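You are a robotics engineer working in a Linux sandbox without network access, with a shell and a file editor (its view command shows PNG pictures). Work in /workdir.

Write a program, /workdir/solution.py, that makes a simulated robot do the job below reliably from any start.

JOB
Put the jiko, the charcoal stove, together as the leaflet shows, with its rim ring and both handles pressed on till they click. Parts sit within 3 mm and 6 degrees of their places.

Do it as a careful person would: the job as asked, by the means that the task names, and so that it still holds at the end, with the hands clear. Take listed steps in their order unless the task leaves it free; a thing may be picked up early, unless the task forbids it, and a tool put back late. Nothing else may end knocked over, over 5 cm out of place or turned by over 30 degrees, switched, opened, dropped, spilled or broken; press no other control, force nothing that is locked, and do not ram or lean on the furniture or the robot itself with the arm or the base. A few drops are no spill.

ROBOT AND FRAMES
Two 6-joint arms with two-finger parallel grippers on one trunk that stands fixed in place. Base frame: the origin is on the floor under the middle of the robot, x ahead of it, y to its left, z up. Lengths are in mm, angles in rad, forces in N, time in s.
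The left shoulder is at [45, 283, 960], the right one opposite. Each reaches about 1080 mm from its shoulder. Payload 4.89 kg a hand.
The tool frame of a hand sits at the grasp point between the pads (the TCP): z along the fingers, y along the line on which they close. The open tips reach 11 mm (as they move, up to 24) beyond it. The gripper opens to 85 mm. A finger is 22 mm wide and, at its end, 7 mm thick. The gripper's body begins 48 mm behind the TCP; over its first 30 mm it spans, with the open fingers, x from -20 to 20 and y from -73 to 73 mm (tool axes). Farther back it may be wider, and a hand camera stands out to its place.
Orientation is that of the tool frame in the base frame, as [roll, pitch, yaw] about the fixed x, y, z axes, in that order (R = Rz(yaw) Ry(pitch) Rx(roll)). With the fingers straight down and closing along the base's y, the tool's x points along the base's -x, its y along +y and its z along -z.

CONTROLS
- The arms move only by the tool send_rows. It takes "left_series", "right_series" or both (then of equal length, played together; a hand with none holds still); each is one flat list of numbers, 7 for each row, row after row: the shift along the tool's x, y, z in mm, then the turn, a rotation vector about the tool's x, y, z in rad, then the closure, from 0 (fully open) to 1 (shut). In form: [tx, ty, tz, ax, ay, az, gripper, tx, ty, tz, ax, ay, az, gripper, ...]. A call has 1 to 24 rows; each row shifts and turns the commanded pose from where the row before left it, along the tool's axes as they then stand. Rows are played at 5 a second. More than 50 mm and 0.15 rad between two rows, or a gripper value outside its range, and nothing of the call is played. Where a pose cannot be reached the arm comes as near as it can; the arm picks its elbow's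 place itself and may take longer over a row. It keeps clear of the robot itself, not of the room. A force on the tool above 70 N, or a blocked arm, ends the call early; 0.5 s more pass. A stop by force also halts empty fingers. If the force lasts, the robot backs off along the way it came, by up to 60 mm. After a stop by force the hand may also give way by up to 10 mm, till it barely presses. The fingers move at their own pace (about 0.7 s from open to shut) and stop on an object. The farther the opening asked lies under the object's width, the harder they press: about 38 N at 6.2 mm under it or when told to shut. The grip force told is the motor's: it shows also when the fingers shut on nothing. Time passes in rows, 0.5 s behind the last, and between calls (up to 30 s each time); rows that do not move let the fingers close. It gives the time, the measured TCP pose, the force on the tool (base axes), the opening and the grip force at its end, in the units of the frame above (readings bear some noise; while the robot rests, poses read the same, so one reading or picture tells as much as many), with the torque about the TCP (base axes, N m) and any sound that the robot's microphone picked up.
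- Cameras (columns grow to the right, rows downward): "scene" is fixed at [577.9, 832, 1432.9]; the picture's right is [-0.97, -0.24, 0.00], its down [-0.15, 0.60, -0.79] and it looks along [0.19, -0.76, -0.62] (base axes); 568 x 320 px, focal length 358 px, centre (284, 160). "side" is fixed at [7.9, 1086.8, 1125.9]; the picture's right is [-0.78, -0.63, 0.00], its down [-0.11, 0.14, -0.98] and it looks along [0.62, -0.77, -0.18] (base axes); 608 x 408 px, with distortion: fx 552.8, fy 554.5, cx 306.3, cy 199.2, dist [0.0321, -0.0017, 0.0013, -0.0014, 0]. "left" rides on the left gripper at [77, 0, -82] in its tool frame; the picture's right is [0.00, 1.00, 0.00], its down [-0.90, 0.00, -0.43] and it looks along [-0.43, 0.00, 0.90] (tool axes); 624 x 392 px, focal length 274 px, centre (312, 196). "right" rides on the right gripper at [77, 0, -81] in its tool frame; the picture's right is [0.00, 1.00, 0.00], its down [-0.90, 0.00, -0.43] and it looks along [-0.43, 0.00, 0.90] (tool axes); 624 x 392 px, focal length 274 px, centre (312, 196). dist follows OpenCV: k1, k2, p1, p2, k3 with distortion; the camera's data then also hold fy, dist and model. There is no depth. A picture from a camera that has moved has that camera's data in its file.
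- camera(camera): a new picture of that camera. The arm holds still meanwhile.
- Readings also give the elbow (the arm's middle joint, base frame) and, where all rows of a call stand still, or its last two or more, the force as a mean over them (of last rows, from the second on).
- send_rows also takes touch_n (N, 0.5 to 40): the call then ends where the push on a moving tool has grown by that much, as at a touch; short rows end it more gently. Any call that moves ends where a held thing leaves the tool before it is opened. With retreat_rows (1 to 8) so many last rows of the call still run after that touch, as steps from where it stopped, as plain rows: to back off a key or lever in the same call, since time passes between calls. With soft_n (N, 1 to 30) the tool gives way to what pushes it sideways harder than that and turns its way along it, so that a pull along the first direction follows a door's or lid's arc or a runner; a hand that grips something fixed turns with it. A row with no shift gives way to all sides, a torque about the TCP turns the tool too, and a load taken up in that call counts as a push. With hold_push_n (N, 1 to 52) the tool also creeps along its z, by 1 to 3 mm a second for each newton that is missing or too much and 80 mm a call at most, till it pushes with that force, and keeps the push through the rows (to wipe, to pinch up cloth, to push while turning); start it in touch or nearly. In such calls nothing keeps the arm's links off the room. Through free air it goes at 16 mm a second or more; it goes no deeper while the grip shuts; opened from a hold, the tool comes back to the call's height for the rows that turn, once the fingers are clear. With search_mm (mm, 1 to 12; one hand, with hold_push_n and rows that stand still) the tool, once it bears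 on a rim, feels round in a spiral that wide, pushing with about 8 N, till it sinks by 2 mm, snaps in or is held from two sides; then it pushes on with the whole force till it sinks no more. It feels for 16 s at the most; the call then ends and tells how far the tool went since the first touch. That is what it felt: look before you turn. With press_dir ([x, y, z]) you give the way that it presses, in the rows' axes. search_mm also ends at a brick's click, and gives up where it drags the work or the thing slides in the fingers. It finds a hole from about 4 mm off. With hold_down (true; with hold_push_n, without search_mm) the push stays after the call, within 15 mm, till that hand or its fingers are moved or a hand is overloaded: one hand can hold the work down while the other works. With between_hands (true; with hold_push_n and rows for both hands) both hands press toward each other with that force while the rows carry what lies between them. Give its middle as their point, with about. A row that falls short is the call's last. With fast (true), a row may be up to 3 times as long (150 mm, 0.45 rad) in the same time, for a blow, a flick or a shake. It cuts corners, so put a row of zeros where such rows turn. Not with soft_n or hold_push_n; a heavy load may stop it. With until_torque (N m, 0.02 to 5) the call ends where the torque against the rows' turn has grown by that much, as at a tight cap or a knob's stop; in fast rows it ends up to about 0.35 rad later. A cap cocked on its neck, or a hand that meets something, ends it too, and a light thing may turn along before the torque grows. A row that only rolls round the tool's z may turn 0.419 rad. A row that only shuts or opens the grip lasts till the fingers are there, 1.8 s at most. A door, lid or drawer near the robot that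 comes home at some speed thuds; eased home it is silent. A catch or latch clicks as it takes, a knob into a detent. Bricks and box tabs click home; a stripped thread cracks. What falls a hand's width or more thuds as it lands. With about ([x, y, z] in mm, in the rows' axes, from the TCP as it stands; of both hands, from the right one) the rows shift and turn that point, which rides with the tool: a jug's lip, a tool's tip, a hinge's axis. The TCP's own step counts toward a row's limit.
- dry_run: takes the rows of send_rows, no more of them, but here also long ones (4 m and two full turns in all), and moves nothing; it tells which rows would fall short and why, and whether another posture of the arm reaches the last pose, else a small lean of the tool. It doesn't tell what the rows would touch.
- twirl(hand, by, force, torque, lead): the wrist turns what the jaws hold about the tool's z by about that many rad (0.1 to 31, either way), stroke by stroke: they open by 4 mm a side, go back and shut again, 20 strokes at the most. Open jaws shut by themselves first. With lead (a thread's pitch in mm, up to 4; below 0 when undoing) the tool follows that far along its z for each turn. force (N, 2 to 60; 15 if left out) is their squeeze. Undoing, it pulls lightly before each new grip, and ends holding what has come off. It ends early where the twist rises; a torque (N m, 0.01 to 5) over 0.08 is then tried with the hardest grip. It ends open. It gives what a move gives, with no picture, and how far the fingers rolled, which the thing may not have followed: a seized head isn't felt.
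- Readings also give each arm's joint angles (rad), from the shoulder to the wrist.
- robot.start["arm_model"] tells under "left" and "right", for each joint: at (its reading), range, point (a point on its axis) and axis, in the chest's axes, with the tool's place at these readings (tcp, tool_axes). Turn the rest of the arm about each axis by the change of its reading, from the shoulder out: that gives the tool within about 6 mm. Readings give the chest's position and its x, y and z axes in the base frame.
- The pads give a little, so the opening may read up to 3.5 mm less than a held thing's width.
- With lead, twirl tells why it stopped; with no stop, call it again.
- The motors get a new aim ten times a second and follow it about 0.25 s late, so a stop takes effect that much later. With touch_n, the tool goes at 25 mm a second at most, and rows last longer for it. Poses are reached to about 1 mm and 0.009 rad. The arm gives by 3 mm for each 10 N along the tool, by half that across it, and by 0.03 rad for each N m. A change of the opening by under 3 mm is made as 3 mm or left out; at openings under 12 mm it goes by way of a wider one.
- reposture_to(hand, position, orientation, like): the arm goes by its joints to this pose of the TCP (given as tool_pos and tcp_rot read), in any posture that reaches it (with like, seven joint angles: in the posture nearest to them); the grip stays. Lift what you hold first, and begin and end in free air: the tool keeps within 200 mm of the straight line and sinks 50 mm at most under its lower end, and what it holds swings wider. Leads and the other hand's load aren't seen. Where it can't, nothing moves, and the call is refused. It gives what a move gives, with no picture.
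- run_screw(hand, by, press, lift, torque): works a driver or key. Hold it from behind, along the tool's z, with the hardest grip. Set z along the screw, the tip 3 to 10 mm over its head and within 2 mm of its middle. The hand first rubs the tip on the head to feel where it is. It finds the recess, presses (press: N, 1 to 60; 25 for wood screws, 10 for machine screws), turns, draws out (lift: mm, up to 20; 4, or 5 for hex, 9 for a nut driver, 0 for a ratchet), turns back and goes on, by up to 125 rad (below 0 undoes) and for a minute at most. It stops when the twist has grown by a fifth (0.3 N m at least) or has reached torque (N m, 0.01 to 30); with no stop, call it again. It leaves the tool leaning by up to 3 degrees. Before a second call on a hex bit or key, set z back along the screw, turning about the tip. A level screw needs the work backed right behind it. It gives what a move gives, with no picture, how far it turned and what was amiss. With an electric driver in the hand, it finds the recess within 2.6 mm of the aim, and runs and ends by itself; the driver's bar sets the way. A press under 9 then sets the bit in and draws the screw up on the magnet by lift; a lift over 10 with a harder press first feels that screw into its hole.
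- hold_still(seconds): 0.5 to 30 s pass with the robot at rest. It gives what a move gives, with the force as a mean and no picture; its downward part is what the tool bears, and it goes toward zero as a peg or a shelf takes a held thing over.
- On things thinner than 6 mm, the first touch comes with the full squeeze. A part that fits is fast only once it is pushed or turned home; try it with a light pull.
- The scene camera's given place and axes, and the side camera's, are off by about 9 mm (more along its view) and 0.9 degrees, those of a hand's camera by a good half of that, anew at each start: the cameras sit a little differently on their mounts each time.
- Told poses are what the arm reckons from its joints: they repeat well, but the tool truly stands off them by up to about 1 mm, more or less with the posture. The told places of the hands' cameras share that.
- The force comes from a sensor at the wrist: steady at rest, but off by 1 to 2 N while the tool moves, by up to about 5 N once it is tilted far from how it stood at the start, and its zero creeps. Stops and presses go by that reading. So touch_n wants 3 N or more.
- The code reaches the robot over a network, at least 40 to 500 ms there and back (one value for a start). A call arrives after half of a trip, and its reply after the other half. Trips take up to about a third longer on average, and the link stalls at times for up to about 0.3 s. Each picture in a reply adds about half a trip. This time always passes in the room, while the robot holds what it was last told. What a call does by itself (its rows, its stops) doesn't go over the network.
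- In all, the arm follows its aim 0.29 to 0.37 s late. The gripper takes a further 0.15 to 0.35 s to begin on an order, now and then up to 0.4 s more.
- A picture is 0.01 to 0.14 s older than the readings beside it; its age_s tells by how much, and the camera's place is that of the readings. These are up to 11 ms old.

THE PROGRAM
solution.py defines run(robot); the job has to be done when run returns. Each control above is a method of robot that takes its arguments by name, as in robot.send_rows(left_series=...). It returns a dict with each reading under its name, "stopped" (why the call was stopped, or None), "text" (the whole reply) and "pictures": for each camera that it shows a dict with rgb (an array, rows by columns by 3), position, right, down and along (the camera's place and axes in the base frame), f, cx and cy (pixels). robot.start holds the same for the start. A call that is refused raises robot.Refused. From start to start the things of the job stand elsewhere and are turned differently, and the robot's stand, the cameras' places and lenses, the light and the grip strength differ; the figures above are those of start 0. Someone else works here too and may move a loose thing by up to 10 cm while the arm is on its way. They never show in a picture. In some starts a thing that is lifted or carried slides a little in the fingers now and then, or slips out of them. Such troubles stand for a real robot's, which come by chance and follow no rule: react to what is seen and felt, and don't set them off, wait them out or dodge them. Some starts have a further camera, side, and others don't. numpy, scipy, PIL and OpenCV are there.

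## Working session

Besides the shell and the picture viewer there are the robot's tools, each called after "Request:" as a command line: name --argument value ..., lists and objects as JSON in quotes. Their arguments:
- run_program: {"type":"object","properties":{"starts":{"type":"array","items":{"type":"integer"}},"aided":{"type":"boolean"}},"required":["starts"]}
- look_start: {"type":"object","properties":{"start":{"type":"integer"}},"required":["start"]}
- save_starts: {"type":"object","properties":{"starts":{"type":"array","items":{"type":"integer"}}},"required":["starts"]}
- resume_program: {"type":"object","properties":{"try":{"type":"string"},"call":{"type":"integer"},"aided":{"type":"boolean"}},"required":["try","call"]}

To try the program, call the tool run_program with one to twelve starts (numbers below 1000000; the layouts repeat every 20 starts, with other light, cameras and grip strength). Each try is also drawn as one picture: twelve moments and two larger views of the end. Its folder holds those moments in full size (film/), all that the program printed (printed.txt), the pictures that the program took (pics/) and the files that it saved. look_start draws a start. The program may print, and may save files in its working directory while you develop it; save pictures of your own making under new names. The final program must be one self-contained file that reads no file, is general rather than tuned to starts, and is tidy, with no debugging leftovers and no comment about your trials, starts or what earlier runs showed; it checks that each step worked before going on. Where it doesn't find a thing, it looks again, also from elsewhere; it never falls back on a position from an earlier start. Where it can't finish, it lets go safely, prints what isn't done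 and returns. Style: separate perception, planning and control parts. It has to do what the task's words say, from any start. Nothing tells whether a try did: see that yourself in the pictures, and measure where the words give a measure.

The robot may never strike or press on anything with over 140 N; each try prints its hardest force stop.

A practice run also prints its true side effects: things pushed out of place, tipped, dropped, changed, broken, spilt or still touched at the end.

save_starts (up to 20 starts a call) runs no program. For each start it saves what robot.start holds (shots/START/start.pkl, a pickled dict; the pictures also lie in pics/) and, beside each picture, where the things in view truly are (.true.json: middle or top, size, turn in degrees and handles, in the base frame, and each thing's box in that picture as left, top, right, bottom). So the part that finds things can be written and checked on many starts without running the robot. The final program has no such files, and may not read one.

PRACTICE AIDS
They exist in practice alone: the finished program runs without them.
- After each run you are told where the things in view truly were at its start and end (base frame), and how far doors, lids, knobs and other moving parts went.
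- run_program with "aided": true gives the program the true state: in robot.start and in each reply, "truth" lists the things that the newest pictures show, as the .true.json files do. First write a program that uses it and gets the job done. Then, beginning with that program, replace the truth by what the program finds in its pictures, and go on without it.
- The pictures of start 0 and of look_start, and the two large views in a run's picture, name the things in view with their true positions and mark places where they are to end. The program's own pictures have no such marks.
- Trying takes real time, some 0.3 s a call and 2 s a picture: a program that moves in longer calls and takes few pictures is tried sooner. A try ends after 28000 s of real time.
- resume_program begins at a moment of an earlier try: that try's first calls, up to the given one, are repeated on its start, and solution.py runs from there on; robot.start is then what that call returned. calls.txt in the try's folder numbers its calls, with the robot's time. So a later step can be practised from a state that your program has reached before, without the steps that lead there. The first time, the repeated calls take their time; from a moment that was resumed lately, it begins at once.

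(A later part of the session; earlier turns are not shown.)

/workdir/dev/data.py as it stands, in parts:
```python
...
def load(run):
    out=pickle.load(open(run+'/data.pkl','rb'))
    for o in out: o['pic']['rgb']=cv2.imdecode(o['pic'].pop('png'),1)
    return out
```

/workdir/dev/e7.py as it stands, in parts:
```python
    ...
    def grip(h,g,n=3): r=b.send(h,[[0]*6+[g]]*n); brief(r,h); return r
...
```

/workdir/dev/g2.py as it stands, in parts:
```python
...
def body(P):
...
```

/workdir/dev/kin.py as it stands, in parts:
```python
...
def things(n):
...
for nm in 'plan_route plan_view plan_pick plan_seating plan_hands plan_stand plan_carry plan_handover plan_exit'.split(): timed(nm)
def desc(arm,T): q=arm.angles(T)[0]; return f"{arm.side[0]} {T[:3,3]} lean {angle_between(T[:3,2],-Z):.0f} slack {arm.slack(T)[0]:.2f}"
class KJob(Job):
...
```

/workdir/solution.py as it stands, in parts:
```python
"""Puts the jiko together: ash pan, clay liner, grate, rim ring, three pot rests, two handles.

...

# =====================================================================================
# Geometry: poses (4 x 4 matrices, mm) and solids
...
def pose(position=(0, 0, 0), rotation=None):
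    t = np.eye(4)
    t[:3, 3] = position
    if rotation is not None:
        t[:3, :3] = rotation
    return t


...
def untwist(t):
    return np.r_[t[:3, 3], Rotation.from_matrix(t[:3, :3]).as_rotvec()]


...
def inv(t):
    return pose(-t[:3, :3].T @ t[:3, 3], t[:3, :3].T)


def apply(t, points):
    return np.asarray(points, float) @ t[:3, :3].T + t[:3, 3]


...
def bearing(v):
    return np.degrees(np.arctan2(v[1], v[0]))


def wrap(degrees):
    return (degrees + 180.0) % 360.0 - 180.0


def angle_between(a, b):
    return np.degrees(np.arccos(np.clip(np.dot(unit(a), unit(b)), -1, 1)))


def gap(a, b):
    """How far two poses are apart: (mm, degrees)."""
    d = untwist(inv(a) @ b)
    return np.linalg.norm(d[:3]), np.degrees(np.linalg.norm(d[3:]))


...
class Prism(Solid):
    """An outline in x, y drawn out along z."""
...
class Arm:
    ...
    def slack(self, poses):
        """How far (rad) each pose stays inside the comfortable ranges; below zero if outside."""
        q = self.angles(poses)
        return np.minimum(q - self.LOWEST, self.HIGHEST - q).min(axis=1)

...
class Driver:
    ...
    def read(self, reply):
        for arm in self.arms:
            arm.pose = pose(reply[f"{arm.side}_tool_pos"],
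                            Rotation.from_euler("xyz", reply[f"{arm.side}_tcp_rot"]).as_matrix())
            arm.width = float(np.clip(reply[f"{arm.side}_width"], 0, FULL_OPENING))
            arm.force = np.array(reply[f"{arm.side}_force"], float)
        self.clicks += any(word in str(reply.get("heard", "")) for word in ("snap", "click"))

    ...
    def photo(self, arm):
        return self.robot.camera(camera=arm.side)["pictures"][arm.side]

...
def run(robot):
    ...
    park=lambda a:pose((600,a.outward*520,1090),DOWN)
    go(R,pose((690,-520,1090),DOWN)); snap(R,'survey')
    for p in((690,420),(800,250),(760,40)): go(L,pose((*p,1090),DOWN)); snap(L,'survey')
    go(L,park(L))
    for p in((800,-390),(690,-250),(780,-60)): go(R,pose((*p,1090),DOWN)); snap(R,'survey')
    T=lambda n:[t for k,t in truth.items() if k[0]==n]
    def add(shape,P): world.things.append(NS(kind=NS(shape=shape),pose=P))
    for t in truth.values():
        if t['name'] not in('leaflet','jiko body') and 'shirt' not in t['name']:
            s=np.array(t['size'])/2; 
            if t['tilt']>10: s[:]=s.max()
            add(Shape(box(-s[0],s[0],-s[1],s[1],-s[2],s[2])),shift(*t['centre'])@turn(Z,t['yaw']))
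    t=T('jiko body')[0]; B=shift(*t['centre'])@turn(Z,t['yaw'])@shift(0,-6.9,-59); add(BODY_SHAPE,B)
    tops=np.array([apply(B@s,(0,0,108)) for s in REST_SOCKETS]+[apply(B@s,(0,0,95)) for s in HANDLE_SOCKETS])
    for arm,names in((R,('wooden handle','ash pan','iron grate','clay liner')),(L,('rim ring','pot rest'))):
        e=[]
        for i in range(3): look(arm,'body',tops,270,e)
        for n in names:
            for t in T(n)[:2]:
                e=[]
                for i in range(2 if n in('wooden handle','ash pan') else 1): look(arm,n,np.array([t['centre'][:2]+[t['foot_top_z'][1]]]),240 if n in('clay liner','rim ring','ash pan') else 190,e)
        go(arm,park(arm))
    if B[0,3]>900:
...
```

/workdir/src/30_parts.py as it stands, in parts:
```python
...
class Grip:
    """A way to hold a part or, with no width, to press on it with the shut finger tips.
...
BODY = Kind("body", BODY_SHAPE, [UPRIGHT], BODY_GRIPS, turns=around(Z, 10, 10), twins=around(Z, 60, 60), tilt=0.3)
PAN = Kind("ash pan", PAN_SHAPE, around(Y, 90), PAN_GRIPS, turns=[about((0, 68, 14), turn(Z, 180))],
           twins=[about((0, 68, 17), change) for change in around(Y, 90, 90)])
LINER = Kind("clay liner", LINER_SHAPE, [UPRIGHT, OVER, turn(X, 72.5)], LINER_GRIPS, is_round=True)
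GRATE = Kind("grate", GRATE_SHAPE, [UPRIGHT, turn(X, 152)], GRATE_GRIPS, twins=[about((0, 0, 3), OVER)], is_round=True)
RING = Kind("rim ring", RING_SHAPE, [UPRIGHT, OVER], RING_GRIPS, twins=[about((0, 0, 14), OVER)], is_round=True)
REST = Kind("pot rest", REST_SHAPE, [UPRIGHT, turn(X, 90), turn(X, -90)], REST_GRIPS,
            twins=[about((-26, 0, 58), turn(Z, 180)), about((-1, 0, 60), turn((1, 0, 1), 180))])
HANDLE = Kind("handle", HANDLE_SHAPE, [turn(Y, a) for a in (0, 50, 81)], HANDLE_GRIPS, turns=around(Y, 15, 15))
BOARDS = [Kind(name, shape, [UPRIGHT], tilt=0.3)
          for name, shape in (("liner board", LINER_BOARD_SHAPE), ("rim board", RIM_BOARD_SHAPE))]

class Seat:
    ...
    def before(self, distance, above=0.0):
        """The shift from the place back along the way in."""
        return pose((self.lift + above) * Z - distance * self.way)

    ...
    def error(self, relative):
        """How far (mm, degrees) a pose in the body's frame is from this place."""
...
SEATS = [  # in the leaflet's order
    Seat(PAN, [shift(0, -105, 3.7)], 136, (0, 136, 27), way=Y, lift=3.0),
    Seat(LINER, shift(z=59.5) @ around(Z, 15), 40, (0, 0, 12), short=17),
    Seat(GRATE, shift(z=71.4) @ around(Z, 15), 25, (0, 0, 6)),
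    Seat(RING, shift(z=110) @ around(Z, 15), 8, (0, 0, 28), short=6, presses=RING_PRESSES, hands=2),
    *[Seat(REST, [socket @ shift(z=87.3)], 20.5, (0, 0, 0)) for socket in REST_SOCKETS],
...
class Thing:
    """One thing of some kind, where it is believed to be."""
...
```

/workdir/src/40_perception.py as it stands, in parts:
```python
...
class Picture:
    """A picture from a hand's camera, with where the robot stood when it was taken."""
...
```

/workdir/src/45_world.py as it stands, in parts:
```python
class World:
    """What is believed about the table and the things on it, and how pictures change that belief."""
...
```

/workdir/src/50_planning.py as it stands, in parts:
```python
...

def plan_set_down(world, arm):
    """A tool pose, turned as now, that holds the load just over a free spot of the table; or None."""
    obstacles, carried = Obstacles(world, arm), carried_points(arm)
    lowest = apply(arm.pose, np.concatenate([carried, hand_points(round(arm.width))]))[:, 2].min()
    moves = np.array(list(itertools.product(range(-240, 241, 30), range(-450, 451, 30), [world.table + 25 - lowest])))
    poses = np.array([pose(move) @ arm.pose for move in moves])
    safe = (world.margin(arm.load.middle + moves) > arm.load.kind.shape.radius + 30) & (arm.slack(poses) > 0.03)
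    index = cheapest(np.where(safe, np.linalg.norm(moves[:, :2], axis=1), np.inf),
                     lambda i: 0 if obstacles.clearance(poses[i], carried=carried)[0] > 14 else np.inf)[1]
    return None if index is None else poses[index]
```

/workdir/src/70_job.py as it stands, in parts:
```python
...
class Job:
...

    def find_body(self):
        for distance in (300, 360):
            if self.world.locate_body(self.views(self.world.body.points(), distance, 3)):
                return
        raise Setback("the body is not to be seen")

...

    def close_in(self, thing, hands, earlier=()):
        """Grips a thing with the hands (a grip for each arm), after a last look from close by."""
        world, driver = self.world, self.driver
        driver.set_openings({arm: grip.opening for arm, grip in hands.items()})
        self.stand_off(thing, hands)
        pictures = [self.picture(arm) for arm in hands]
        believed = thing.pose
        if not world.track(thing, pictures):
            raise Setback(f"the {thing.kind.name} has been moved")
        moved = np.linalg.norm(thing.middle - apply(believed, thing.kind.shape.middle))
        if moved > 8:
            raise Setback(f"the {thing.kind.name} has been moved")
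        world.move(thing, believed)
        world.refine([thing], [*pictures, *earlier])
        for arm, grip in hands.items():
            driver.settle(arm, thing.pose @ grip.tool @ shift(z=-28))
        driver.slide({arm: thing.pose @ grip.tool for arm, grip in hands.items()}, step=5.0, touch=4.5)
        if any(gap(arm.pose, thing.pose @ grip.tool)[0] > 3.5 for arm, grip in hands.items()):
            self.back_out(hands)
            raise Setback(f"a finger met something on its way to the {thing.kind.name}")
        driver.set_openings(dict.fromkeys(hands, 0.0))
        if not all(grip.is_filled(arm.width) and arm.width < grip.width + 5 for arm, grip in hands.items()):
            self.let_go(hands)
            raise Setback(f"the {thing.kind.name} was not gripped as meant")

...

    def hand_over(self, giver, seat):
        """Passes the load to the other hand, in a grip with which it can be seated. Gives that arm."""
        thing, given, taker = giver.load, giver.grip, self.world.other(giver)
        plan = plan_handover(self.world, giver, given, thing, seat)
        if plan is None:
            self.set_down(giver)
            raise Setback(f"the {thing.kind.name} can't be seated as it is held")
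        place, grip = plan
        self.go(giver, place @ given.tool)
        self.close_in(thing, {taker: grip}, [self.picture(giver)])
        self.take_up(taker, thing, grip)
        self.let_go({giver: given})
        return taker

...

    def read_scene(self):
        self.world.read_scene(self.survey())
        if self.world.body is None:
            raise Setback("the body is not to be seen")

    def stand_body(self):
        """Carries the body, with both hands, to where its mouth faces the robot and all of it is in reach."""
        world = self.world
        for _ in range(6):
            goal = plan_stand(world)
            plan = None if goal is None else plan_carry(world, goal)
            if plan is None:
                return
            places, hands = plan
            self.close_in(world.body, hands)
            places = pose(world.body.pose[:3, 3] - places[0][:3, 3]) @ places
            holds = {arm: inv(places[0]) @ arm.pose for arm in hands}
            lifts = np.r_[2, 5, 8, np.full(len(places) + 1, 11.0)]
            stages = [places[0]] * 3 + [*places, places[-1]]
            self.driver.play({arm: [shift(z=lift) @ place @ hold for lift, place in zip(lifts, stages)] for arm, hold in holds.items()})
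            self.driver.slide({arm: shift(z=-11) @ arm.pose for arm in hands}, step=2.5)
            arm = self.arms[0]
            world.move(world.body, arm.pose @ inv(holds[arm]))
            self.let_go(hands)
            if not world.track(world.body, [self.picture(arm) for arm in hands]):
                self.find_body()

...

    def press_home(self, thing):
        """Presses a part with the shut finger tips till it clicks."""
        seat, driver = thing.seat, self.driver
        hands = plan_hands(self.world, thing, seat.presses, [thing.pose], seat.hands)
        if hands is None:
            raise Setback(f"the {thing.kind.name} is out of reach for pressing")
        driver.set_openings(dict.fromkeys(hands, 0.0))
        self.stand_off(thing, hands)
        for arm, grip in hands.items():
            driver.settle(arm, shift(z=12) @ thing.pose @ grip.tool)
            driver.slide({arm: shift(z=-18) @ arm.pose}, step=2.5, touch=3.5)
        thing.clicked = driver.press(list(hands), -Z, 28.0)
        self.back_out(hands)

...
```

```bash
cd /workdir; cat > dev/wrap.py <<'E'


# ---- development wrapper
import pickle,time,glob,os,traceback
np.set_printoptions(precision=1,suppress=True,linewidth=200)
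ALLK=[BODY,PAN,LINER,GRATE,RING,REST,HANDLE,*BOARDS]
NAMES=dict(zip(ALLK,['jiko body','ash pan','clay liner','iron grate','rim ring','pot rest','wooden handle','liner board','rim board']))
MID={BODY:(0,6.9,59),PAN:(0,51.5,19),HANDLE:(0,0,-21)}
D=type('D',(),dict(t=0.,calls=0,truth=[],pics=[],log=[],job=None,depth=0,seen={},step=0))
def say(*a): print(f'[{D.calls:3d} {D.t:5.0f}s cpu{time.process_time():4.0f}]',*a,flush=True)
def terr(th):
    n=NAMES.get(th.kind); c=apply(th.pose,np.array(MID.get(th.kind,th.kind.shape.middle))); ts=[t for t in D.truth if t['name']==n]
    if not ts: return f'at {c}'
    t=min(ts,key=lambda t:np.linalg.norm(c-t['centre']))
    return f"err {c-t['centre']} yaw {0 if th.kind.is_round else wrap(bearing(th.pose[:3,0])-t['yaw']):.0f} tilt {angle_between(th.pose[:3,2],Z):.0f}/{t['tilt']}"
def snapshot(w):
    return dict(things=[(ALLK.index(t.kind),t.pose,None if t.seat is None else SEATS.index(t.seat),t.clicked) for t in w.things],table=w.table,top=w.top.a,far=w.far,
        arms=[dict(pose=a.pose,width=a.width,closure=a.closure,mount=a.mount,table_colour=a.table_colour,load=w.things.index(a.load) if a.load in w.things else None,grip=dict(vars(a.grip)) if a.grip else None) for a in w.arms])
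def restore(w,s):
    w.things=[]
    for k,p,seat,c in s['things']:
        t=Thing(ALLK[k],p); t.seat=None if seat is None else SEATS[seat]; t.clicked=c; w.things.append(t)
    w.body=next((t for t in w.things if t.kind is BODY),None); w.table=s['table']; w.top=Prism([s['top']],-1,0); w.far=s['far']
    for a,d in zip(w.arms,s['arms']):
        vars(a).update(d); a.load=None if d['load'] is None else w.things[d['load']]
        if d['grip']: a.grip=Grip.__new__(Grip); vars(a.grip).update(d['grip'])
class Spy:
    def __init__(s,r): s.r=r; s.start=r.start; s.Refused=r.Refused
    def __getattr__(s,name):
        def f(**k):
            D.calls+=1; r=getattr(s.r,name)(**k); D.t=r.get('t',D.t)
            if name=='camera':
                D.truth=list({(t['name'],tuple(t['centre'])):t for t in [u for u in D.truth if D.seen.get(id(u),-9)>=D.calls-2]+list(r.get('truth',[]))}.values())
                for t in r.get('truth',[]): D.seen[id(t)]=D.calls
                D.npic=getattr(D,'npic',0)+1
            elif r.get('stopped') or r.get('heard'):
                h=[h for h in('left','right') if h+'_series' in k]
                say('      ',str(r.get('stopped'))[:90],'| heard',r.get('heard'),*[f"{x[0]} {np.array(r[x+'_tool_pos'])} F{np.array(r[x+'_force'])} w{r[x+'_width']}" for x in h])
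            return r
        return f
_pi=Picture.__init__
def _init(s,photo,arm,arms):
    _pi(s,photo,arm,arms); s.id=len(D.pics)
    D.pics.append(dict(n=D.npic,call=D.calls,side=arm.side,arms=[(a.pose,a.width) for a in arms],cam={k:v for k,v in photo.items() if k!='rgb'},truth=D.truth))
Picture.__init__=_init
_acc=World.accept
def _accept(s,thing,tries):
    old=thing.pose; r=_acc(s,thing,tries); g=gap(old@pose(thing.kind.shape.middle),thing.pose@pose(thing.kind.shape.middle))
    say(f'    see {thing.kind.name:10s}',' '.join(f'{a:.0f}/{b:.2f}' for a,b,_ in tries),f'moved {g[0]:.1f}mm {g[1]:.1f}d',terr(thing)); return r
World.accept=_accept
_add=World.add
def _add2(s,search,found):
    for a,b,t in found: say(f'    found {t.kind.name:10s} {a:.0f}/{b:.2f}',terr(t))
    _add(s,search,found)
World.add=_add2
def logged(name):
    f=getattr(World,name)
    def g(s,*a):
        def enc(x):
            if isinstance(x,Picture): return ('pic',x.id)
            if isinstance(x,Thing): return ('thing',s.things.index(x))
            if isinstance(x,Kind): return ('kind',ALLK.index(x))
            if isinstance(x,(list,tuple)): return [enc(y) for y in x]
            return x
        D.log.append(dict(name=name,call=D.calls,args=enc(a),state=snapshot(s)))
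        old=[t.pose for t in a[0]] if name=='refine' else 0
        r=f(s,*a)
        if name=='refine':
            for t,o in zip(a[0],old):
                m=pose(t.kind.shape.middle); g=gap(o@m,t.pose@m); say(f'    fine {t.kind.name:9s} moved {g[0]:.1f}mm {g[1]:.1f}d',terr(t),'SEAT %.1fmm %.1fd'%s.error(t) if t.seat else '')
        return r
    setattr(World,name,g)
for _n in 'read_scene look_for locate locate_body track refine'.split(): logged(_n)
def desc(arm,T): return f"{arm.side[0]} {T[:3,3]} lean {angle_between(T[:3,2],-Z):.0f} slack {arm.slack(T)[0]:.2f}"
def save(): pickle.dump(dict(pics=D.pics,log=D.log),open('log.pkl','wb'))
def keep(job): pickle.dump(dict(snapshot(job.world),t=D.t,step=D.step,surveys=1),open(f'state_{D.calls}.pkl','wb')); save()
def traced(cls,name,before=None,after=None):
    f=getattr(cls,name)
    def g(s,*a,**k):
        say(f'  {name}',before(s,*a) if before else '')
        try: r=f(s,*a,**k)
        except Setback as e:
            if not hasattr(e,'told'): e.told=1; say('  SETBACK',e)
            raise
        if after: after(s,r,*a)
        return r
    setattr(cls,name,g)
traced(Job,'close_in',lambda s,t,h,*a:t.kind.name+' '+' | '.join(f'w{g.width:.0f} pt{g.point} '+desc(a,t.pose@g.tool) for a,g in h.items()),lambda s,r,t,h,*a:say('    widths',[a.width for a in h],[np.round(untwist(inv(t.pose@g.tool)@a.pose)[:3],1) for a,g in h.items()]))
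traced(Job,'insert',lambda s,a,seat,p:(keep(s),desc(a,s.world.body.pose@p@a.grip.tool))[1])
traced(Job,'hand_over',lambda s,*a:keep(s) or ''); traced(Job,'press_home'); traced(Job,'check'); traced(Job,'set_down'); traced(Job,'find_body'); traced(Job,'survey')
traced(Job,'let_go',lambda s,h:' '.join(f'{a.side[0]} {a.pose[:3,3]} F{a.force} w{a.width}' for a in h))
traced(Job,'fill',lambda s,seat:(setattr(D,'step',SEATS.index(seat)),keep(s),f'======== {seat.kind.name} {SEATS.index(seat)}')[2])
traced(Job,'stand_body',lambda s:(setattr(D,'step',-1),keep(s),'========')[2]); traced(Job,'read_scene')
traced(Driver,'press',None,lambda s,r,*a:say('    clicked',r))
_run=Job.run
def run(robot):
    D.t=robot.start.get('t',0); state=None
    if D.t>1:
        for f in sorted(glob.glob('/workdir/runs/*/state_*.pkl')):
            s=pickle.load(open(f,'rb'))
            if abs(s['t']-D.t)<6 and all(np.linalg.norm(d['pose'][:3,3]-robot.start[h+'_tool_pos'])<1 for d,h in zip(s['arms'],('left','right'))): state=s; print('resumed from',f)
    D.job=job=Job(Spy(robot))
    if state:
        restore(job.world,state); job.read_scene=lambda:None; next(job.surveys)
        if state['step']>=0: job.stand_body=lambda:None
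        fill=job.fill; job.fill=lambda seat:fill(seat) if SEATS.index(seat)>=state['step'] else None
    try: job.run()
    except Exception: traceback.print_exc(); print(traceback.format_exc())
    save(); import resource; say('END rss',resource.getrusage(0).ru_maxrss//1024)
E
cat > mk.sh <<'E'
#!/bin/sh
cd /workdir; cat src/*.py > solution.py; [ "$1" = final ] || cat dev/wrap.py >> solution.py; python -m py_compile solution.py
E
chmod +x mk.sh; ./mk.sh
```

```text
(no output)
```

Request:
run_program --starts '[0,1,5,13]' --aided true

```text
start 0: the program ran to its end; ended at 172 s after 100 calls; force stops 0; side effects: jiko drawer is still touched; picture: runs/012_start0/film.png
truly, at the start (base frame, mm): jiko body middle [911.0, 14.0, 799.0], turned -89.0 degrees; ash pan middle [718.0, -479.0, 759.0], turned -65.0 degrees; clay liner middle [880.0, -235.0, 786.0], turned -90.0 degrees; iron grate middle [690.0, -181.0, 764.0], turned -5.0 degrees; pot rest middle [709.0, 440.0, 781.0], turned -89.0 degrees; pot rest middle [711.0, 353.0, 781.0], turned -89.0 degrees; pot rest middle [712.0, 266.0, 781.0], turned -89.0 degrees; rim ring middle [872.0, 321.0, 763.0], turned 108.0 degrees; wooden handle middle [889.0, -379.0, 756.0], turned 81.0 degrees; wooden handle middle [862.0, -475.0, 747.0], turned -7.0 degrees; rim board middle [831.0, 358.0, 756.0], turned -89.0 degrees; liner board middle [830.0, -280.0, 756.0], turned -90.0 degrees
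truly, at the end (base frame, mm): jiko body middle [814.0, 72.0, 799.0], turned -91.0 degrees; ash pan middle [648.0, 45.0, 805.0], turned -90.0 degrees; clay liner middle [880.0, -235.0, 786.0], turned -90.0 degrees; iron grate middle [690.0, -181.0, 764.0], turned -5.0 degrees; pot rest middle [709.0, 440.0, 781.0], turned -89.0 degrees; pot rest middle [711.0, 353.0, 781.0], turned -89.0 degrees; pot rest middle [712.0, 266.0, 781.0], turned -89.0 degrees; rim ring middle [872.0, 321.0, 763.0], turned 108.0 degrees; wooden handle middle [889.0, -379.0, 756.0], turned 81.0 degrees; wooden handle middle [862.0, -475.0, 747.0], turned -7.0 degrees; rim board middle [831.0, 358.0, 756.0], turned -89.0 degrees; liner board middle [830.0, -280.0, 756.0], turned -90.0 degrees
149s cpu  25]   SETBACK the body has been moved
[ 83   149s cpu  25]   fill ======== ash pan 0
[ 83   149s cpu  25]   insert r [719.1  43.1 780.9] lean 14 slack 0.73
[ 87   154s cpu  26]     see body       -64/0.32 -27/0.39 moved 0.0mm 0.0d err [ 40.  -29.5  -0.2] yaw 1 tilt 0/0
[ 87   154s cpu  26]   SETBACK the body has been moved
[ 87   154s cpu  26]   fill ======== ash pan 0
[ 87   154s cpu  26]   insert r [719.1  43.1 780.9] lean 14 slack 0.73
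[ 91   158s cpu  28]     see body       -52/0.33 -52/0.31 moved 0.0mm 0.0d err [ 40.  -29.5  -0.2] yaw 1 tilt 0/0
[ 91   158s cpu  28]   SETBACK the body has been moved
[ 91   158s cpu  28]   fill ======== ash pan 0
[ 91   158s cpu  28]   insert r [719.1  43.1 780.9] lean 14 slack 0.73
[ 95   162s cpu  30]     see body       -34/0.34 -20/0.37 moved 0.0mm 0.0d err [ 40.  -29.5  -0.2] yaw 1 tilt 0/0
[ 95   162s cpu  30]   SETBACK the body has been moved
[ 95   162s cpu  30]   fill ======== ash pan 0
[ 95   162s cpu  30]   insert r [719.1  43.1 780.9] lean 14 slack 0.73
[ 99   166s cpu  31]     see body       -44/0.37 -62/0.20 moved 0.0mm 0.0d err [ 40.  -29.5  -0.2] yaw 1 tilt 0/0
[ 99   166s cpu  31]   SETBACK the body has been moved
Not done: fitting the ash pan, fitting the clay liner, fitting the grate, fitting the rim ring, fitting the pot rest, fitting the pot rest, fitting the pot rest, fitting the handle, fitting the handle. Last setback: the body has been moved.
[ 99   166s cpu  31]   set_down 
[100   172s cpu  36]   SETBACK there is no free way for the right arm
[100   172s cpu  36]   set_down 
[100   172s cpu  40]   SETBACK there is no free way for the right arm
[100   172s cpu  40]   set_down 
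[100   172s cpu  45]   SETBACK there is no free way for the right arm
[100   172s cpu  45]   set_down 
[100   172s cpu  49]   SETBACK there is no free way for the right arm
[100   172s cpu  49]   set_down 
[100   172s cpu  53]   SETBACK there is no free way for the right arm
[100   172s cpu  53]   set_down 
[100   172s cpu  58]   SETBACK there is no free way for the right arm
[100   172s cpu  58]   set_down 
[100   172s cpu  62]   SETBACK there is no free way for the right arm
[100   172s cpu  62]   set_down 
[100   172s cpu  67]   SETBACK there is no free way for the right arm
[100   172s cpu  67]   set_down 
[100   172s cpu  71]   SETBACK there is no free way for the right arm
[100   172s cpu  71]   set_down 
[100   172s cpu  75]   SETBACK there is no free way for the right arm
[100   172s cpu  75] END rss 184

start 1: the program ran to its end; ended at 489 s after 248 calls; force stops 0; side effects: jiko drawer is still touched; picture: runs/012_start1/film.png
truly, at the start (base frame, mm): jiko body middle [776.0, 44.0, 799.0], turned -97.0 degrees; ash pan middle [850.0, -442.0, 766.0], turned -160.0 degrees; clay liner middle [817.0, -228.0, 786.0], turned -85.0 degrees; iron grate middle [665.0, -211.0, 764.0], turned -85.0 degrees; pot rest middle [651.0, 431.0, 781.0], turned -83.0 degrees; pot rest middle [661.0, 344.0, 781.0], turned -83.0 degrees; pot rest middle [671.0, 258.0, 781.0], turned -83.0 degrees; rim ring middle [789.0, 420.0, 763.0], turned 0.0 degrees; wooden handle middle [629.0, -308.0, 756.0], turned 110.0 degrees; wooden handle middle [719.0, -381.0, 756.0], turned -70.0 degrees; liner board middle [771.0, -278.0, 756.0], turned -85.0 degrees; rim board middle [780.0, 362.0, 756.0], turned -83.0 degrees
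truly, at the end (base frame, mm): jiko body middle [728.0, 50.0, 806.0], turned -98.0 degrees; ash pan middle [571.0, 70.0, 791.0], turned -96.0 degrees; clay liner middle [817.0, -228.0, 786.0], turned -85.0 degrees; iron grate middle [665.0, -211.0, 764.0], turned -85.0 degrees; pot rest middle [651.0, 431.0, 781.0], turned -83.0 degrees; pot rest middle [661.0, 344.0, 781.0], turned -83.0 degrees; pot rest middle [671.0, 258.0, 781.0], turned -83.0 degrees; rim ring middle [789.0, 420.0, 763.0], turned 0.0 degrees; wooden handle middle [629.0, -308.0, 756.0], turned 110.0 degrees; wooden handle middle [719.0, -381.0, 756.0], turned -70.0 degrees; rim board middle [780.0, 362.0, 756.0], turned -83.0 degrees
w 2 tilt 0/5
[231   466s cpu  48]   SETBACK the body has been moved
[231   466s cpu  48]   fill ======== ash pan 0
[231   466s cpu  48]   insert l [642.3  60.1 779. ] lean 17 slack 0.71
[235   470s cpu  49]     see body       -104/0.09 -88/0.11 moved 0.0mm 0.0d err [47.7 -5.6 -6.9] yaw 2 tilt 0/5
[235   470s cpu  49]   SETBACK the body has been moved
[235   470s cpu  49]   fill ======== ash pan 0
[235   470s cpu  49]   insert l [642.3  60.1 779. ] lean 17 slack 0.71
[239   475s cpu  51]     see body       -103/0.11 -94/0.12 moved 0.0mm 0.0d err [47.7 -5.6 -6.9] yaw 1 tilt 0/5
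[239   475s cpu  51]   SETBACK the body has been moved
[239   475s cpu  51]   fill ======== ash pan 0
[239   475s cpu  51]   insert l [642.3  60.1 779. ] lean 17 slack 0.71
[243   479s cpu  52]     see body       -95/0.14 -68/0.32 moved 0.0mm 0.0d err [47.7 -5.6 -6.9] yaw 1 tilt 0/5
[243   479s cpu  52]   SETBACK the body has been moved
[243   479s cpu  52]   fill ======== ash pan 0
[243   479s cpu  52]   insert l [642.3  60.1 779. ] lean 17 slack 0.71
[247   483s cpu  53]     see body       -95/0.13 -77/0.18 moved 0.0mm 0.0d err [47.7 -5.6 -6.9] yaw 1 tilt 0/4
[247   483s cpu  53]   SETBACK the body has been moved
Not done: fitting the ash pan, fitting the clay liner, fitting the grate, fitting the rim ring, fitting the pot rest, fitting the pot rest, fitting the pot rest, fitting the handle, fitting the handle. Last setback: the body has been moved.
[247   483s cpu  53]   set_down 
[248   489s cpu  58]   SETBACK there is no free way for the left arm
[248   489s cpu  58]   set_down 
[248   489s cpu  63]   SETBACK there is no free way for the left arm
[248   489s cpu  63]   set_down 
[248   489s cpu  68]   SETBACK there is no free way for the left arm
[248   489s cpu  68]   set_down 
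[248   489s cpu  72]   SETBACK there is no free way for the left arm
[248   489s cpu  72]   set_down 
[248   489s cpu  77]   SETBACK there is no free way for the left arm
[248   489s cpu  77]   set_down 
[248   489s cpu  82]   SETBACK there is no free way for the left arm
[248   489s cpu  82]   set_down 
[248   489s cpu  86]   SETBACK there is no free way for the left arm
[248   489s cpu  86]   set_down 
[248   489s cpu  90]   SETBACK there is no free way for the left arm
[248   489s cpu  90]   set_down 
[248   489s cpu  94]   SETBACK there is no free way for the left arm
[248   489s cpu  94]   set_down 
[248   489s cpu  98]   SETBACK there is no free way for the left arm
[248   489s cpu  98] END rss 184

start 5: the program ran to its end; ended at 343 s after 156 calls; force stops 0; side effects: none; picture: runs/012_start5/film.png
truly, at the start (base frame, mm): jiko body middle [871.0, 36.0, 799.0], turned -3.0 degrees; ash pan middle [878.0, -380.0, 768.0], turned -90.0 degrees; clay liner middle [880.0, -235.0, 786.0], turned -90.0 degrees; iron grate middle [706.0, -190.0, 764.0], turned 176.0 degrees; pot rest middle [710.0, 419.0, 781.0], turned -92.0 degrees; pot rest middle [706.0, 332.0, 781.0], turned -92.0 degrees; pot rest middle [703.0, 245.0, 781.0], turned -92.0 degrees; rim ring middle [872.0, 284.0, 763.0], turned 173.0 degrees; wooden handle middle [792.0, -450.0, 750.0], turned -140.0 degrees; wooden handle middle [745.0, -346.0, 756.0], turned 14.0 degrees; rim board middle [827.0, 330.0, 756.0], turned -92.0 degrees; liner board middle [830.0, -280.0, 756.0], turned -90.0 degrees
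truly, at the end (base frame, mm): jiko body middle [854.0, 40.0, 799.0], turned -91.0 degrees; ash pan middle [878.0, -380.0, 768.0], turned -90.0 degrees; clay liner middle [881.0, -233.0, 786.0], turned -90.0 degrees; iron grate middle [706.0, -190.0, 764.0], turned 176.0 degrees; pot rest middle [710.0, 419.0, 781.0], turned -92.0 degrees; pot rest middle [706.0, 332.0, 781.0], turned -92.0 degrees; pot rest middle [703.0, 245.0, 781.0], turned -92.0 degrees; rim ring middle [872.0, 284.0, 763.0], turned 173.0 degrees; wooden handle middle [792.0, -450.0, 750.0], turned -140.0 degrees; wooden handle middle [745.0, -346.0, 756.0], turned 14.0 degrees
79 tilt 179/0
[119   264s cpu  27]   close_in ash pan w52 pt[ 0. 45. 14.] r [ 862.1 -380.6  779.2] lean 29 slack 0.93
[121   269s cpu  27]     see ash pan    201/0.78 moved 1.9mm 1.2d err [-0.9  0.2 -6.2] yaw -180 tilt 178/0
[121   269s cpu  27]     fine ash pan   moved 1.4mm 0.6d err [-1.9  0.4 -6.7] yaw -180 tilt 179/0 
[126   278s cpu  27]        stopped in row 6 (right hand): the force on the tool changed by as much as was asked; the  | heard None r [ 857.3 -380.2  789.9] F[ 0.9  2.3 -0.6] w67.6
[127   281s cpu  27]   SETBACK a finger met something on its way to the ash pan
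[127   281s cpu  27]   fill ======== ash pan 0
[131   289s cpu  29]     see ash pan    295/0.67 255/0.60 moved 0.5mm 0.6d err [-2.1  0.4 -7.2] yaw -180 tilt 179/0
[131   289s cpu  29]   SETBACK no grip reaches the ash pan
[131   289s cpu  29]   fill ======== ash pan 0
[135   296s cpu  31]     see ash pan    289/0.65 236/0.55 -14/0.53 moved 0.3mm 0.3d err [-2.1  0.1 -7.1] yaw -180 tilt 180/0
[135   296s cpu  31]   close_in ash pan w52 pt[ 0. 45. 14.] r [ 862.5 -380.1  777.9] lean 30 slack 0.93
[137   301s cpu  32]     see ash pan    201/0.75 moved 0.4mm 0.7d err [-1.7  0.2 -6.9] yaw -180 tilt 179/0
[137   301s cpu  32]     fine ash pan   moved 0.4mm 0.5d err [-1.8  0.3 -7. ] yaw -180 tilt 179/0 
[141   309s cpu  32]        stopped in row 7 (right hand): the force on the tool changed by as much as was asked; the  | heard None r [ 861.3 -380.7  781.2] F[0.2 1.8 0.8] w67.6
[142   312s cpu  32]   SETBACK a finger met something on its way to the ash pan
[142   312s cpu  32]   fill ======== ash pan 0
[146   320s cpu  33]     see ash pan    281/0.63 284/0.67 280/0.65 moved 0.7mm 0.5d err [-2.3  0.3 -6.5] yaw -180 tilt 180/0
[146   320s cpu  33]   SETBACK no grip reaches the ash pan
[146   320s cpu  33]   fill ======== ash pan 0
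[150   327s cpu  35]     see ash pan    288/0.65 260/0.59 moved 0.6mm 0.3d err [-2.1  0.6 -7. ] yaw -180 tilt 179/0
[150   327s cpu  35]   SETBACK no grip reaches the ash pan
[150   327s cpu  35]   fill ======== ash pan 0
[154   334s cpu  37]     see ash pan    305/0.67 282/0.62 moved 0.3mm 0.3d err [-1.9  0.3 -7.1] yaw -180 tilt 180/0
[154   334s cpu  37]   SETBACK no grip reaches the ash pan
Not done: fitting the ash pan, fitting the clay liner, fitting the grate, fitting the rim ring, fitting the pot rest, fitting the pot rest, fitting the pot rest, fitting the handle, fitting the handle. Last setback: no grip reaches the ash pan.
[156   343s cpu  37] END rss 183

start 13: the program ran to its end; ended at 533 s after 227 calls; force stops 0; side effects: jiko drawer on the floor; picture: runs/012_start13/film.png
truly, at the start (base frame, mm): jiko body middle [863.0, -25.0, 799.0], turned -99.0 degrees; ash pan middle [719.0, -530.0, 759.0], turned 93.0 degrees; clay liner middle [830.0, -285.0, 786.0], turned -90.0 degrees; iron grate middle [638.0, -144.0, 760.0], turned -125.0 degrees; pot rest middle [658.0, 378.0, 781.0], turned -90.0 degrees; pot rest middle [658.0, 291.0, 781.0], turned -90.0 degrees; pot rest middle [659.0, 204.0, 781.0], turned -90.0 degrees; rim ring middle [829.0, 375.0, 763.0], turned -59.0 degrees; wooden handle middle [675.0, -360.0, 782.0], turned -90.0 degrees; wooden handle middle [728.0, -425.0, 774.0], turned 84.0 degrees; rim board middle [778.0, 295.0, 756.0], turned -90.0 degrees; liner board middle [780.0, -330.0, 756.0], turned -90.0 degrees
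truly, at the end (base frame, mm): jiko body middle [724.0, 0.0, 799.0], turned -96.0 degrees; ash pan middle [547.0, -4.0, 15.0], turned -109.0 degrees; clay liner middle [830.0, -285.0, 786.0], turned -90.0 degrees; iron grate middle [638.0, -144.0, 760.0], turned -125.0 degrees; pot rest middle [658.0, 378.0, 781.0], turned -90.0 degrees; pot rest middle [658.0, 291.0, 781.0], turned -90.0 degrees; pot rest middle [659.0, 204.0, 781.0], turned -90.0 degrees; rim ring middle [829.0, 375.0, 763.0], turned -59.0 degrees; wooden handle middle [675.0, -360.0, 782.0], turned -90.0 degrees; wooden handle middle [728.0, -425.0, 774.0], turned 84.0 degrees; liner board middle [780.0, -330.0, 756.0], turned -90.0 degrees; rim board middle [778.0, 295.0, 756.0], turned -90.0 degrees
moved 0.5mm 0.2d err [ 0.4  0.3 -0.3] yaw 0 tilt 0/0 
[191   429s cpu  53]   find_body 
[197   448s cpu  57]     see body       986/0.86 moved 0.5mm 0.1d err [-0.1 -0.  -0.3] yaw 0 tilt 0/0
[203   470s cpu  61]     see body       880/0.84 moved 0.2mm 0.0d err [-0.2 -0.2 -0.3] yaw 0 tilt 0/0
[203   470s cpu  61]     see ash pan    78/0.80 moved 1.0mm 2.2d err [-1.2 -1.1  1.2] yaw -0 tilt 1/0
[203   470s cpu  61]     fine ash pan   moved 1.9mm 1.8d err [-1.4 -0.9 -0.6] yaw -0 tilt 2/0 SEAT 2.5mm 2.5d
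[203   470s cpu  61]     fine body      moved 0.2mm 0.0d err [-0.3 -0.4 -0.3] yaw 0 tilt 0/0 
[203   470s cpu  61]   SETBACK the ash pan is not in its place
[203   470s cpu  61]   fill ======== ash pan 0
[207   480s cpu  64]     see ash pan    45/0.72 46/0.73 moved 1.0mm 3.9d err [-1.  -0.  -0.3] yaw 0 tilt 2/0
[207   480s cpu  65]   close_in ash pan w13 pt[  0. -18.  19.] l [592.    4.4 778.8] lean 16 slack 0.68
[209   483s cpu  65]     see ash pan    19/0.68 -46/0.06 moved 1.5mm 1.6d err [-0.7  0.7  0.9] yaw 2 tilt 2/0
[209   483s cpu  65]     fine ash pan   moved 1.0mm 0.6d err [-0.5 -0.2  0.5] yaw 0 tilt 2/0 
[215   497s cpu  65]     widths [14.0] [array([-0.1,  0.3,  0.6])]
[217   500s cpu  65]     see ash pan    3/0.58 3/0.58 moved 9.4mm 8.8d err [-4.3 -2.8  5.9] yaw -2 tilt 8/12
[217   500s cpu  65]   insert l [594.4   5.  775.4] lean 23 slack 0.65
[221   510s cpu  68]     see body       232/0.60 341/0.86 moved 5.9mm 2.4d err [-1.6  0.7 -0.3] yaw -0 tilt 0/0
[221   510s cpu  68]     see ash pan    -7/0.57 -30/0.43 moved 5.3mm 2.3d err [-1.  -1.3 17. ] yaw -1 tilt 1/15
[221   510s cpu  68]     fine ash pan   moved 0.5mm 0.2d err [-0.6 -1.5 16.8] yaw -1 tilt 1/15 
[221   510s cpu  68]     fine body      moved 1.9mm 0.0d err [ 0.2  0.4 -0.3] yaw 0 tilt 0/0 
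[221   510s cpu  68]   SETBACK the ash pan has shifted
Not done: fitting the ash pan, fitting the clay liner, fitting the grate, fitting the rim ring, fitting the pot rest, fitting the pot rest, fitting the pot rest, fitting the handle, fitting the handle. Last setback: the ash pan has shifted.
[221   510s cpu  68]   set_down 
[222   514s cpu  68]        stopped in row 4 (left hand): the force on the tool changed by as much as was asked; the c | heard None l [448.4  13.8 811.2] F[-1.6 -0.8  0.4] w14.0
[222   514s cpu  68]   let_go l [448.4  13.8 811.2] F[-1.6 -0.8  0.4] w14.0
[223   516s cpu  68]        None | heard thud, thud l [448.1  13.6 811.6] F[-1.3 -0.4  1.2] w17.2
[227   532s cpu  68] END rss 186
```

```bash
cd /workdir; head -75 runs/012_start0/printed.txt | cut -c1-220
```

```text
[  2     0s cpu   1]   read_scene 
[  2     0s cpu   1]   survey 
[ 26    42s cpu   4]     found body       1432/0.78 err [ 0.5  3.4 -5.8] yaw 0 tilt 0/0
[ 26    42s cpu   5]     found clay liner 897/0.87 err [-0.5 -1.3 -1. ] yaw 0 tilt 0/0
[ 26    42s cpu   5]     found grate      350/0.91 err [-1.5 -0.7 -6.3] yaw 0 tilt 0/0
[ 26    42s cpu   5]     found rim ring   680/0.91 err [-0.2 -0.2 -1.2] yaw 0 tilt 0/0
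[ 26    42s cpu   8]     found rim board  812/0.93 err [-0.9  1.4 -0.6] yaw 0 tilt 0/0
[ 26    42s cpu   8]     found liner board 765/0.87 err [-0.4 -1.3  0.2] yaw -0 tilt 0/0
[ 26    42s cpu  10]     found ash pan    301/0.80 err [-1.9 -0.6  0.9] yaw -0 tilt 0/0
[ 26    42s cpu  13]     found handle     123/0.84 err [-1.   0.2 -0.9] yaw -174 tilt 81/81
[ 26    42s cpu  13]     found handle     87/0.87 err [-1.2  0.4 -1. ] yaw 5 tilt 82/81
[ 26    42s cpu  13]   stand_body ========
[ 26    42s cpu  13]   close_in body w3 pt[-86.2 -15.2 107.8] l [886.9 104.5 860. ] lean 21 slack 0.57 | w3 pt[ 86.2  15.2 107.8] r [918.7 -77.4 859.6] lean 26 slack 0.53
[ 31    65s cpu  14]     see body       785/0.83 moved 0.4mm 0.0d err [ 0.1  0.1 -0.2] yaw -0 tilt 0/0
[ 31    65s cpu  14]     fine body      moved 0.9mm 0.0d err [-0.2  0.5 -0.2] yaw -0 tilt 0/0 
[ 37    77s cpu  14]     widths [4.0, 4.0] [array([ 0.4, -1.1, -0.2]), array([ 0.3, -0.2, -0.3])]
[ 39    82s cpu  14]   let_go l [830.9 133.  860.8] F[ 2.9  2.1 -7.1] w4.0 r [858.2 -48.9 859.9] F[-2.8  1.8 -8.6] w4.0
[ 44    90s cpu  14]     see body       801/0.86 moved 1.1mm 0.3d err [-0.  -0.5 -0.2] yaw -0 tilt 0/0
[ 44    90s cpu  14]   fill ======== ash pan 0
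[ 48    98s cpu  15]     see ash pan    172/0.83 173/0.83 moved 0.7mm 2.0d err [-1.6 -0.3  0.4] yaw -0 tilt 2/0
[ 48    98s cpu  15]   close_in ash pan w13 pt[  0. -18.  19.] r [ 649.6 -510.5  775.5] lean 15 slack 0.48
[ 51   105s cpu  15]     see ash pan    35/0.56 20/0.68 moved 1.0mm 2.2d err [-2.2  0.1 -0.4] yaw -0 tilt 1/0
[ 51   105s cpu  15]     fine ash pan   moved 0.6mm 0.6d err [-1.9  0.2  0.2] yaw -1 tilt 1/0 
[ 56   114s cpu  15]     widths [14.0] [array([-0.2, -0.1, -0.5])]
[ 58   117s cpu  15]     see ash pan    26/0.80 moved 1.4mm 1.9d err [-0.4 -0.4  0.1] yaw -1 tilt 1/1
[ 58   117s cpu  15]   insert r [719.1  43.1 780.9] lean 14 slack 0.73
[ 63   128s cpu  17]     see body       -24/0.38 -inf/0.00 moved 0.0mm 0.0d err [ 40.  -29.5  -0.2] yaw 1 tilt 0/0
[ 63   128s cpu  17]   SETBACK the body has been moved
[ 63   128s cpu  17]   fill ======== ash pan 0
[ 63   128s cpu  17]   insert r [719.1  43.1 780.9] lean 14 slack 0.73
[ 67   133s cpu  19]     see body       -34/0.34 -inf/0.00 moved 0.0mm 0.0d err [ 40.  -29.5  -0.2] yaw 1 tilt 0/0
[ 67   133s cpu  19]   SETBACK the body has been moved
[ 67   133s cpu  19]   fill ======== ash pan 0
[ 67   133s cpu  19]   insert r [719.1  43.1 780.9] lean 14 slack 0.73
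[ 71   136s cpu  20]     see body       -42/0.37 -30/0.35 moved 0.0mm 0.0d err [ 40.  -29.5  -0.2] yaw 1 tilt 0/0
[ 71   136s cpu  20]   SETBACK the body has been moved
[ 71   136s cpu  20]   fill ======== ash pan 0
[ 71   136s cpu  20]   insert r [719.1  43.1 780.9] lean 14 slack 0.73
[ 75   141s cpu  22]     see body       -35/0.37 -16/0.38 moved 0.0mm 0.0d err [ 40.  -29.5  -0.2] yaw 1 tilt 0/0
[ 75   141s cpu  22]   SETBACK the body has been moved
[ 75   141s cpu  22]   fill ======== ash pan 0
[ 75   141s cpu  22]   insert r [719.1  43.1 780.9] lean 14 slack 0.73
[ 79   145s cpu  23]     see body       -41/0.36 -24/0.39 moved 0.0mm 0.0d err [ 40.  -29.5  -0.2] yaw 1 tilt 0/0
[ 79   145s cpu  23]   SETBACK the body has been moved
[ 79   145s cpu  23]   fill ======== ash pan 0
[ 79   145s cpu  23]   insert r [719.1  43.1 780.9] lean 14 slack 0.73
[ 83   149s cpu  25]     see body       -34/0.30 -31/0.34 moved 0.0mm 0.0d err [ 40.  -29.5  -0.2] yaw 1 tilt 0/0
[ 83   149s cpu  25]   SETBACK the body has been moved
[ 83   149s cpu  25]   fill ======== ash pan 0
[ 83   149s cpu  25]   insert r [719.1  43.1 780.9] lean 14 slack 0.73
[ 87   154s cpu  26]     see body       -64/0.32 -27/0.39 moved 0.0mm 0.0d err [ 40.  -29.5  -0.2] yaw 1 tilt 0/0
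[ 87   154s cpu  26]   SETBACK the body has been moved
[ 87   154s cpu  26]   fill ======== ash pan 0
[ 87   154s cpu  26]   insert r [719.1  43.1 780.9] lean 14 slack 0.73
[ 91   158s cpu  28]     see body       -52/0.33 -52/0.31 moved 0.0mm 0.0d err [ 40.  -29.5  -0.2] yaw 1 tilt 0/0
[ 91   158s cpu  28]   SETBACK the body has been moved
[ 91   158s cpu  28]   fill ======== ash pan 0
[ 91   158s cpu  28]   insert r [719.1  43.1 780.9] lean 14 slack 0.73
[ 95   162s cpu  30]     see body       -34/0.34 -20/0.37 moved 0.0mm 0.0d err [ 40.  -29.5  -0.2] yaw 1 tilt 0/0
[ 95   162s cpu  30]   SETBACK the body has been moved
[ 95   162s cpu  30]   fill ======== ash pan 0
[ 95   162s cpu  30]   insert r [719.1  43.1 780.9] lean 14 slack 0.73
[ 99   166s cpu  31]     see body       -44/0.37 -62/0.20 moved 0.0mm 0.0d err [ 40.  -29.5  -0.2] yaw 1 tilt 0/0
[ 99   166s cpu  31]   SETBACK the body has been moved
Not done: fitting the ash pan, fitting the clay liner, fitting the grate, fitting the rim ring, fitting the pot rest, fitting the pot rest, fitting the pot rest, fitting the handle, fitting the handle. Last setback: the 
[ 99   166s cpu  31]   set_down 
[100   172s cpu  36]   SETBACK there is no free way for the right arm
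[100   172s cpu  36]   set_down 
[100   172s cpu  40]   SETBACK there is no free way for the right arm
[100   172s cpu  40]   set_down 
[100   172s cpu  45]   SETBACK there is no free way for the right arm
[100   172s cpu  45]   set_down 
[100   172s cpu  49]   SETBACK there is no free way for the right arm
[100   172s cpu  49]   set_down 
[100   172s cpu  53]   SETBACK there is no free way for the right arm
```

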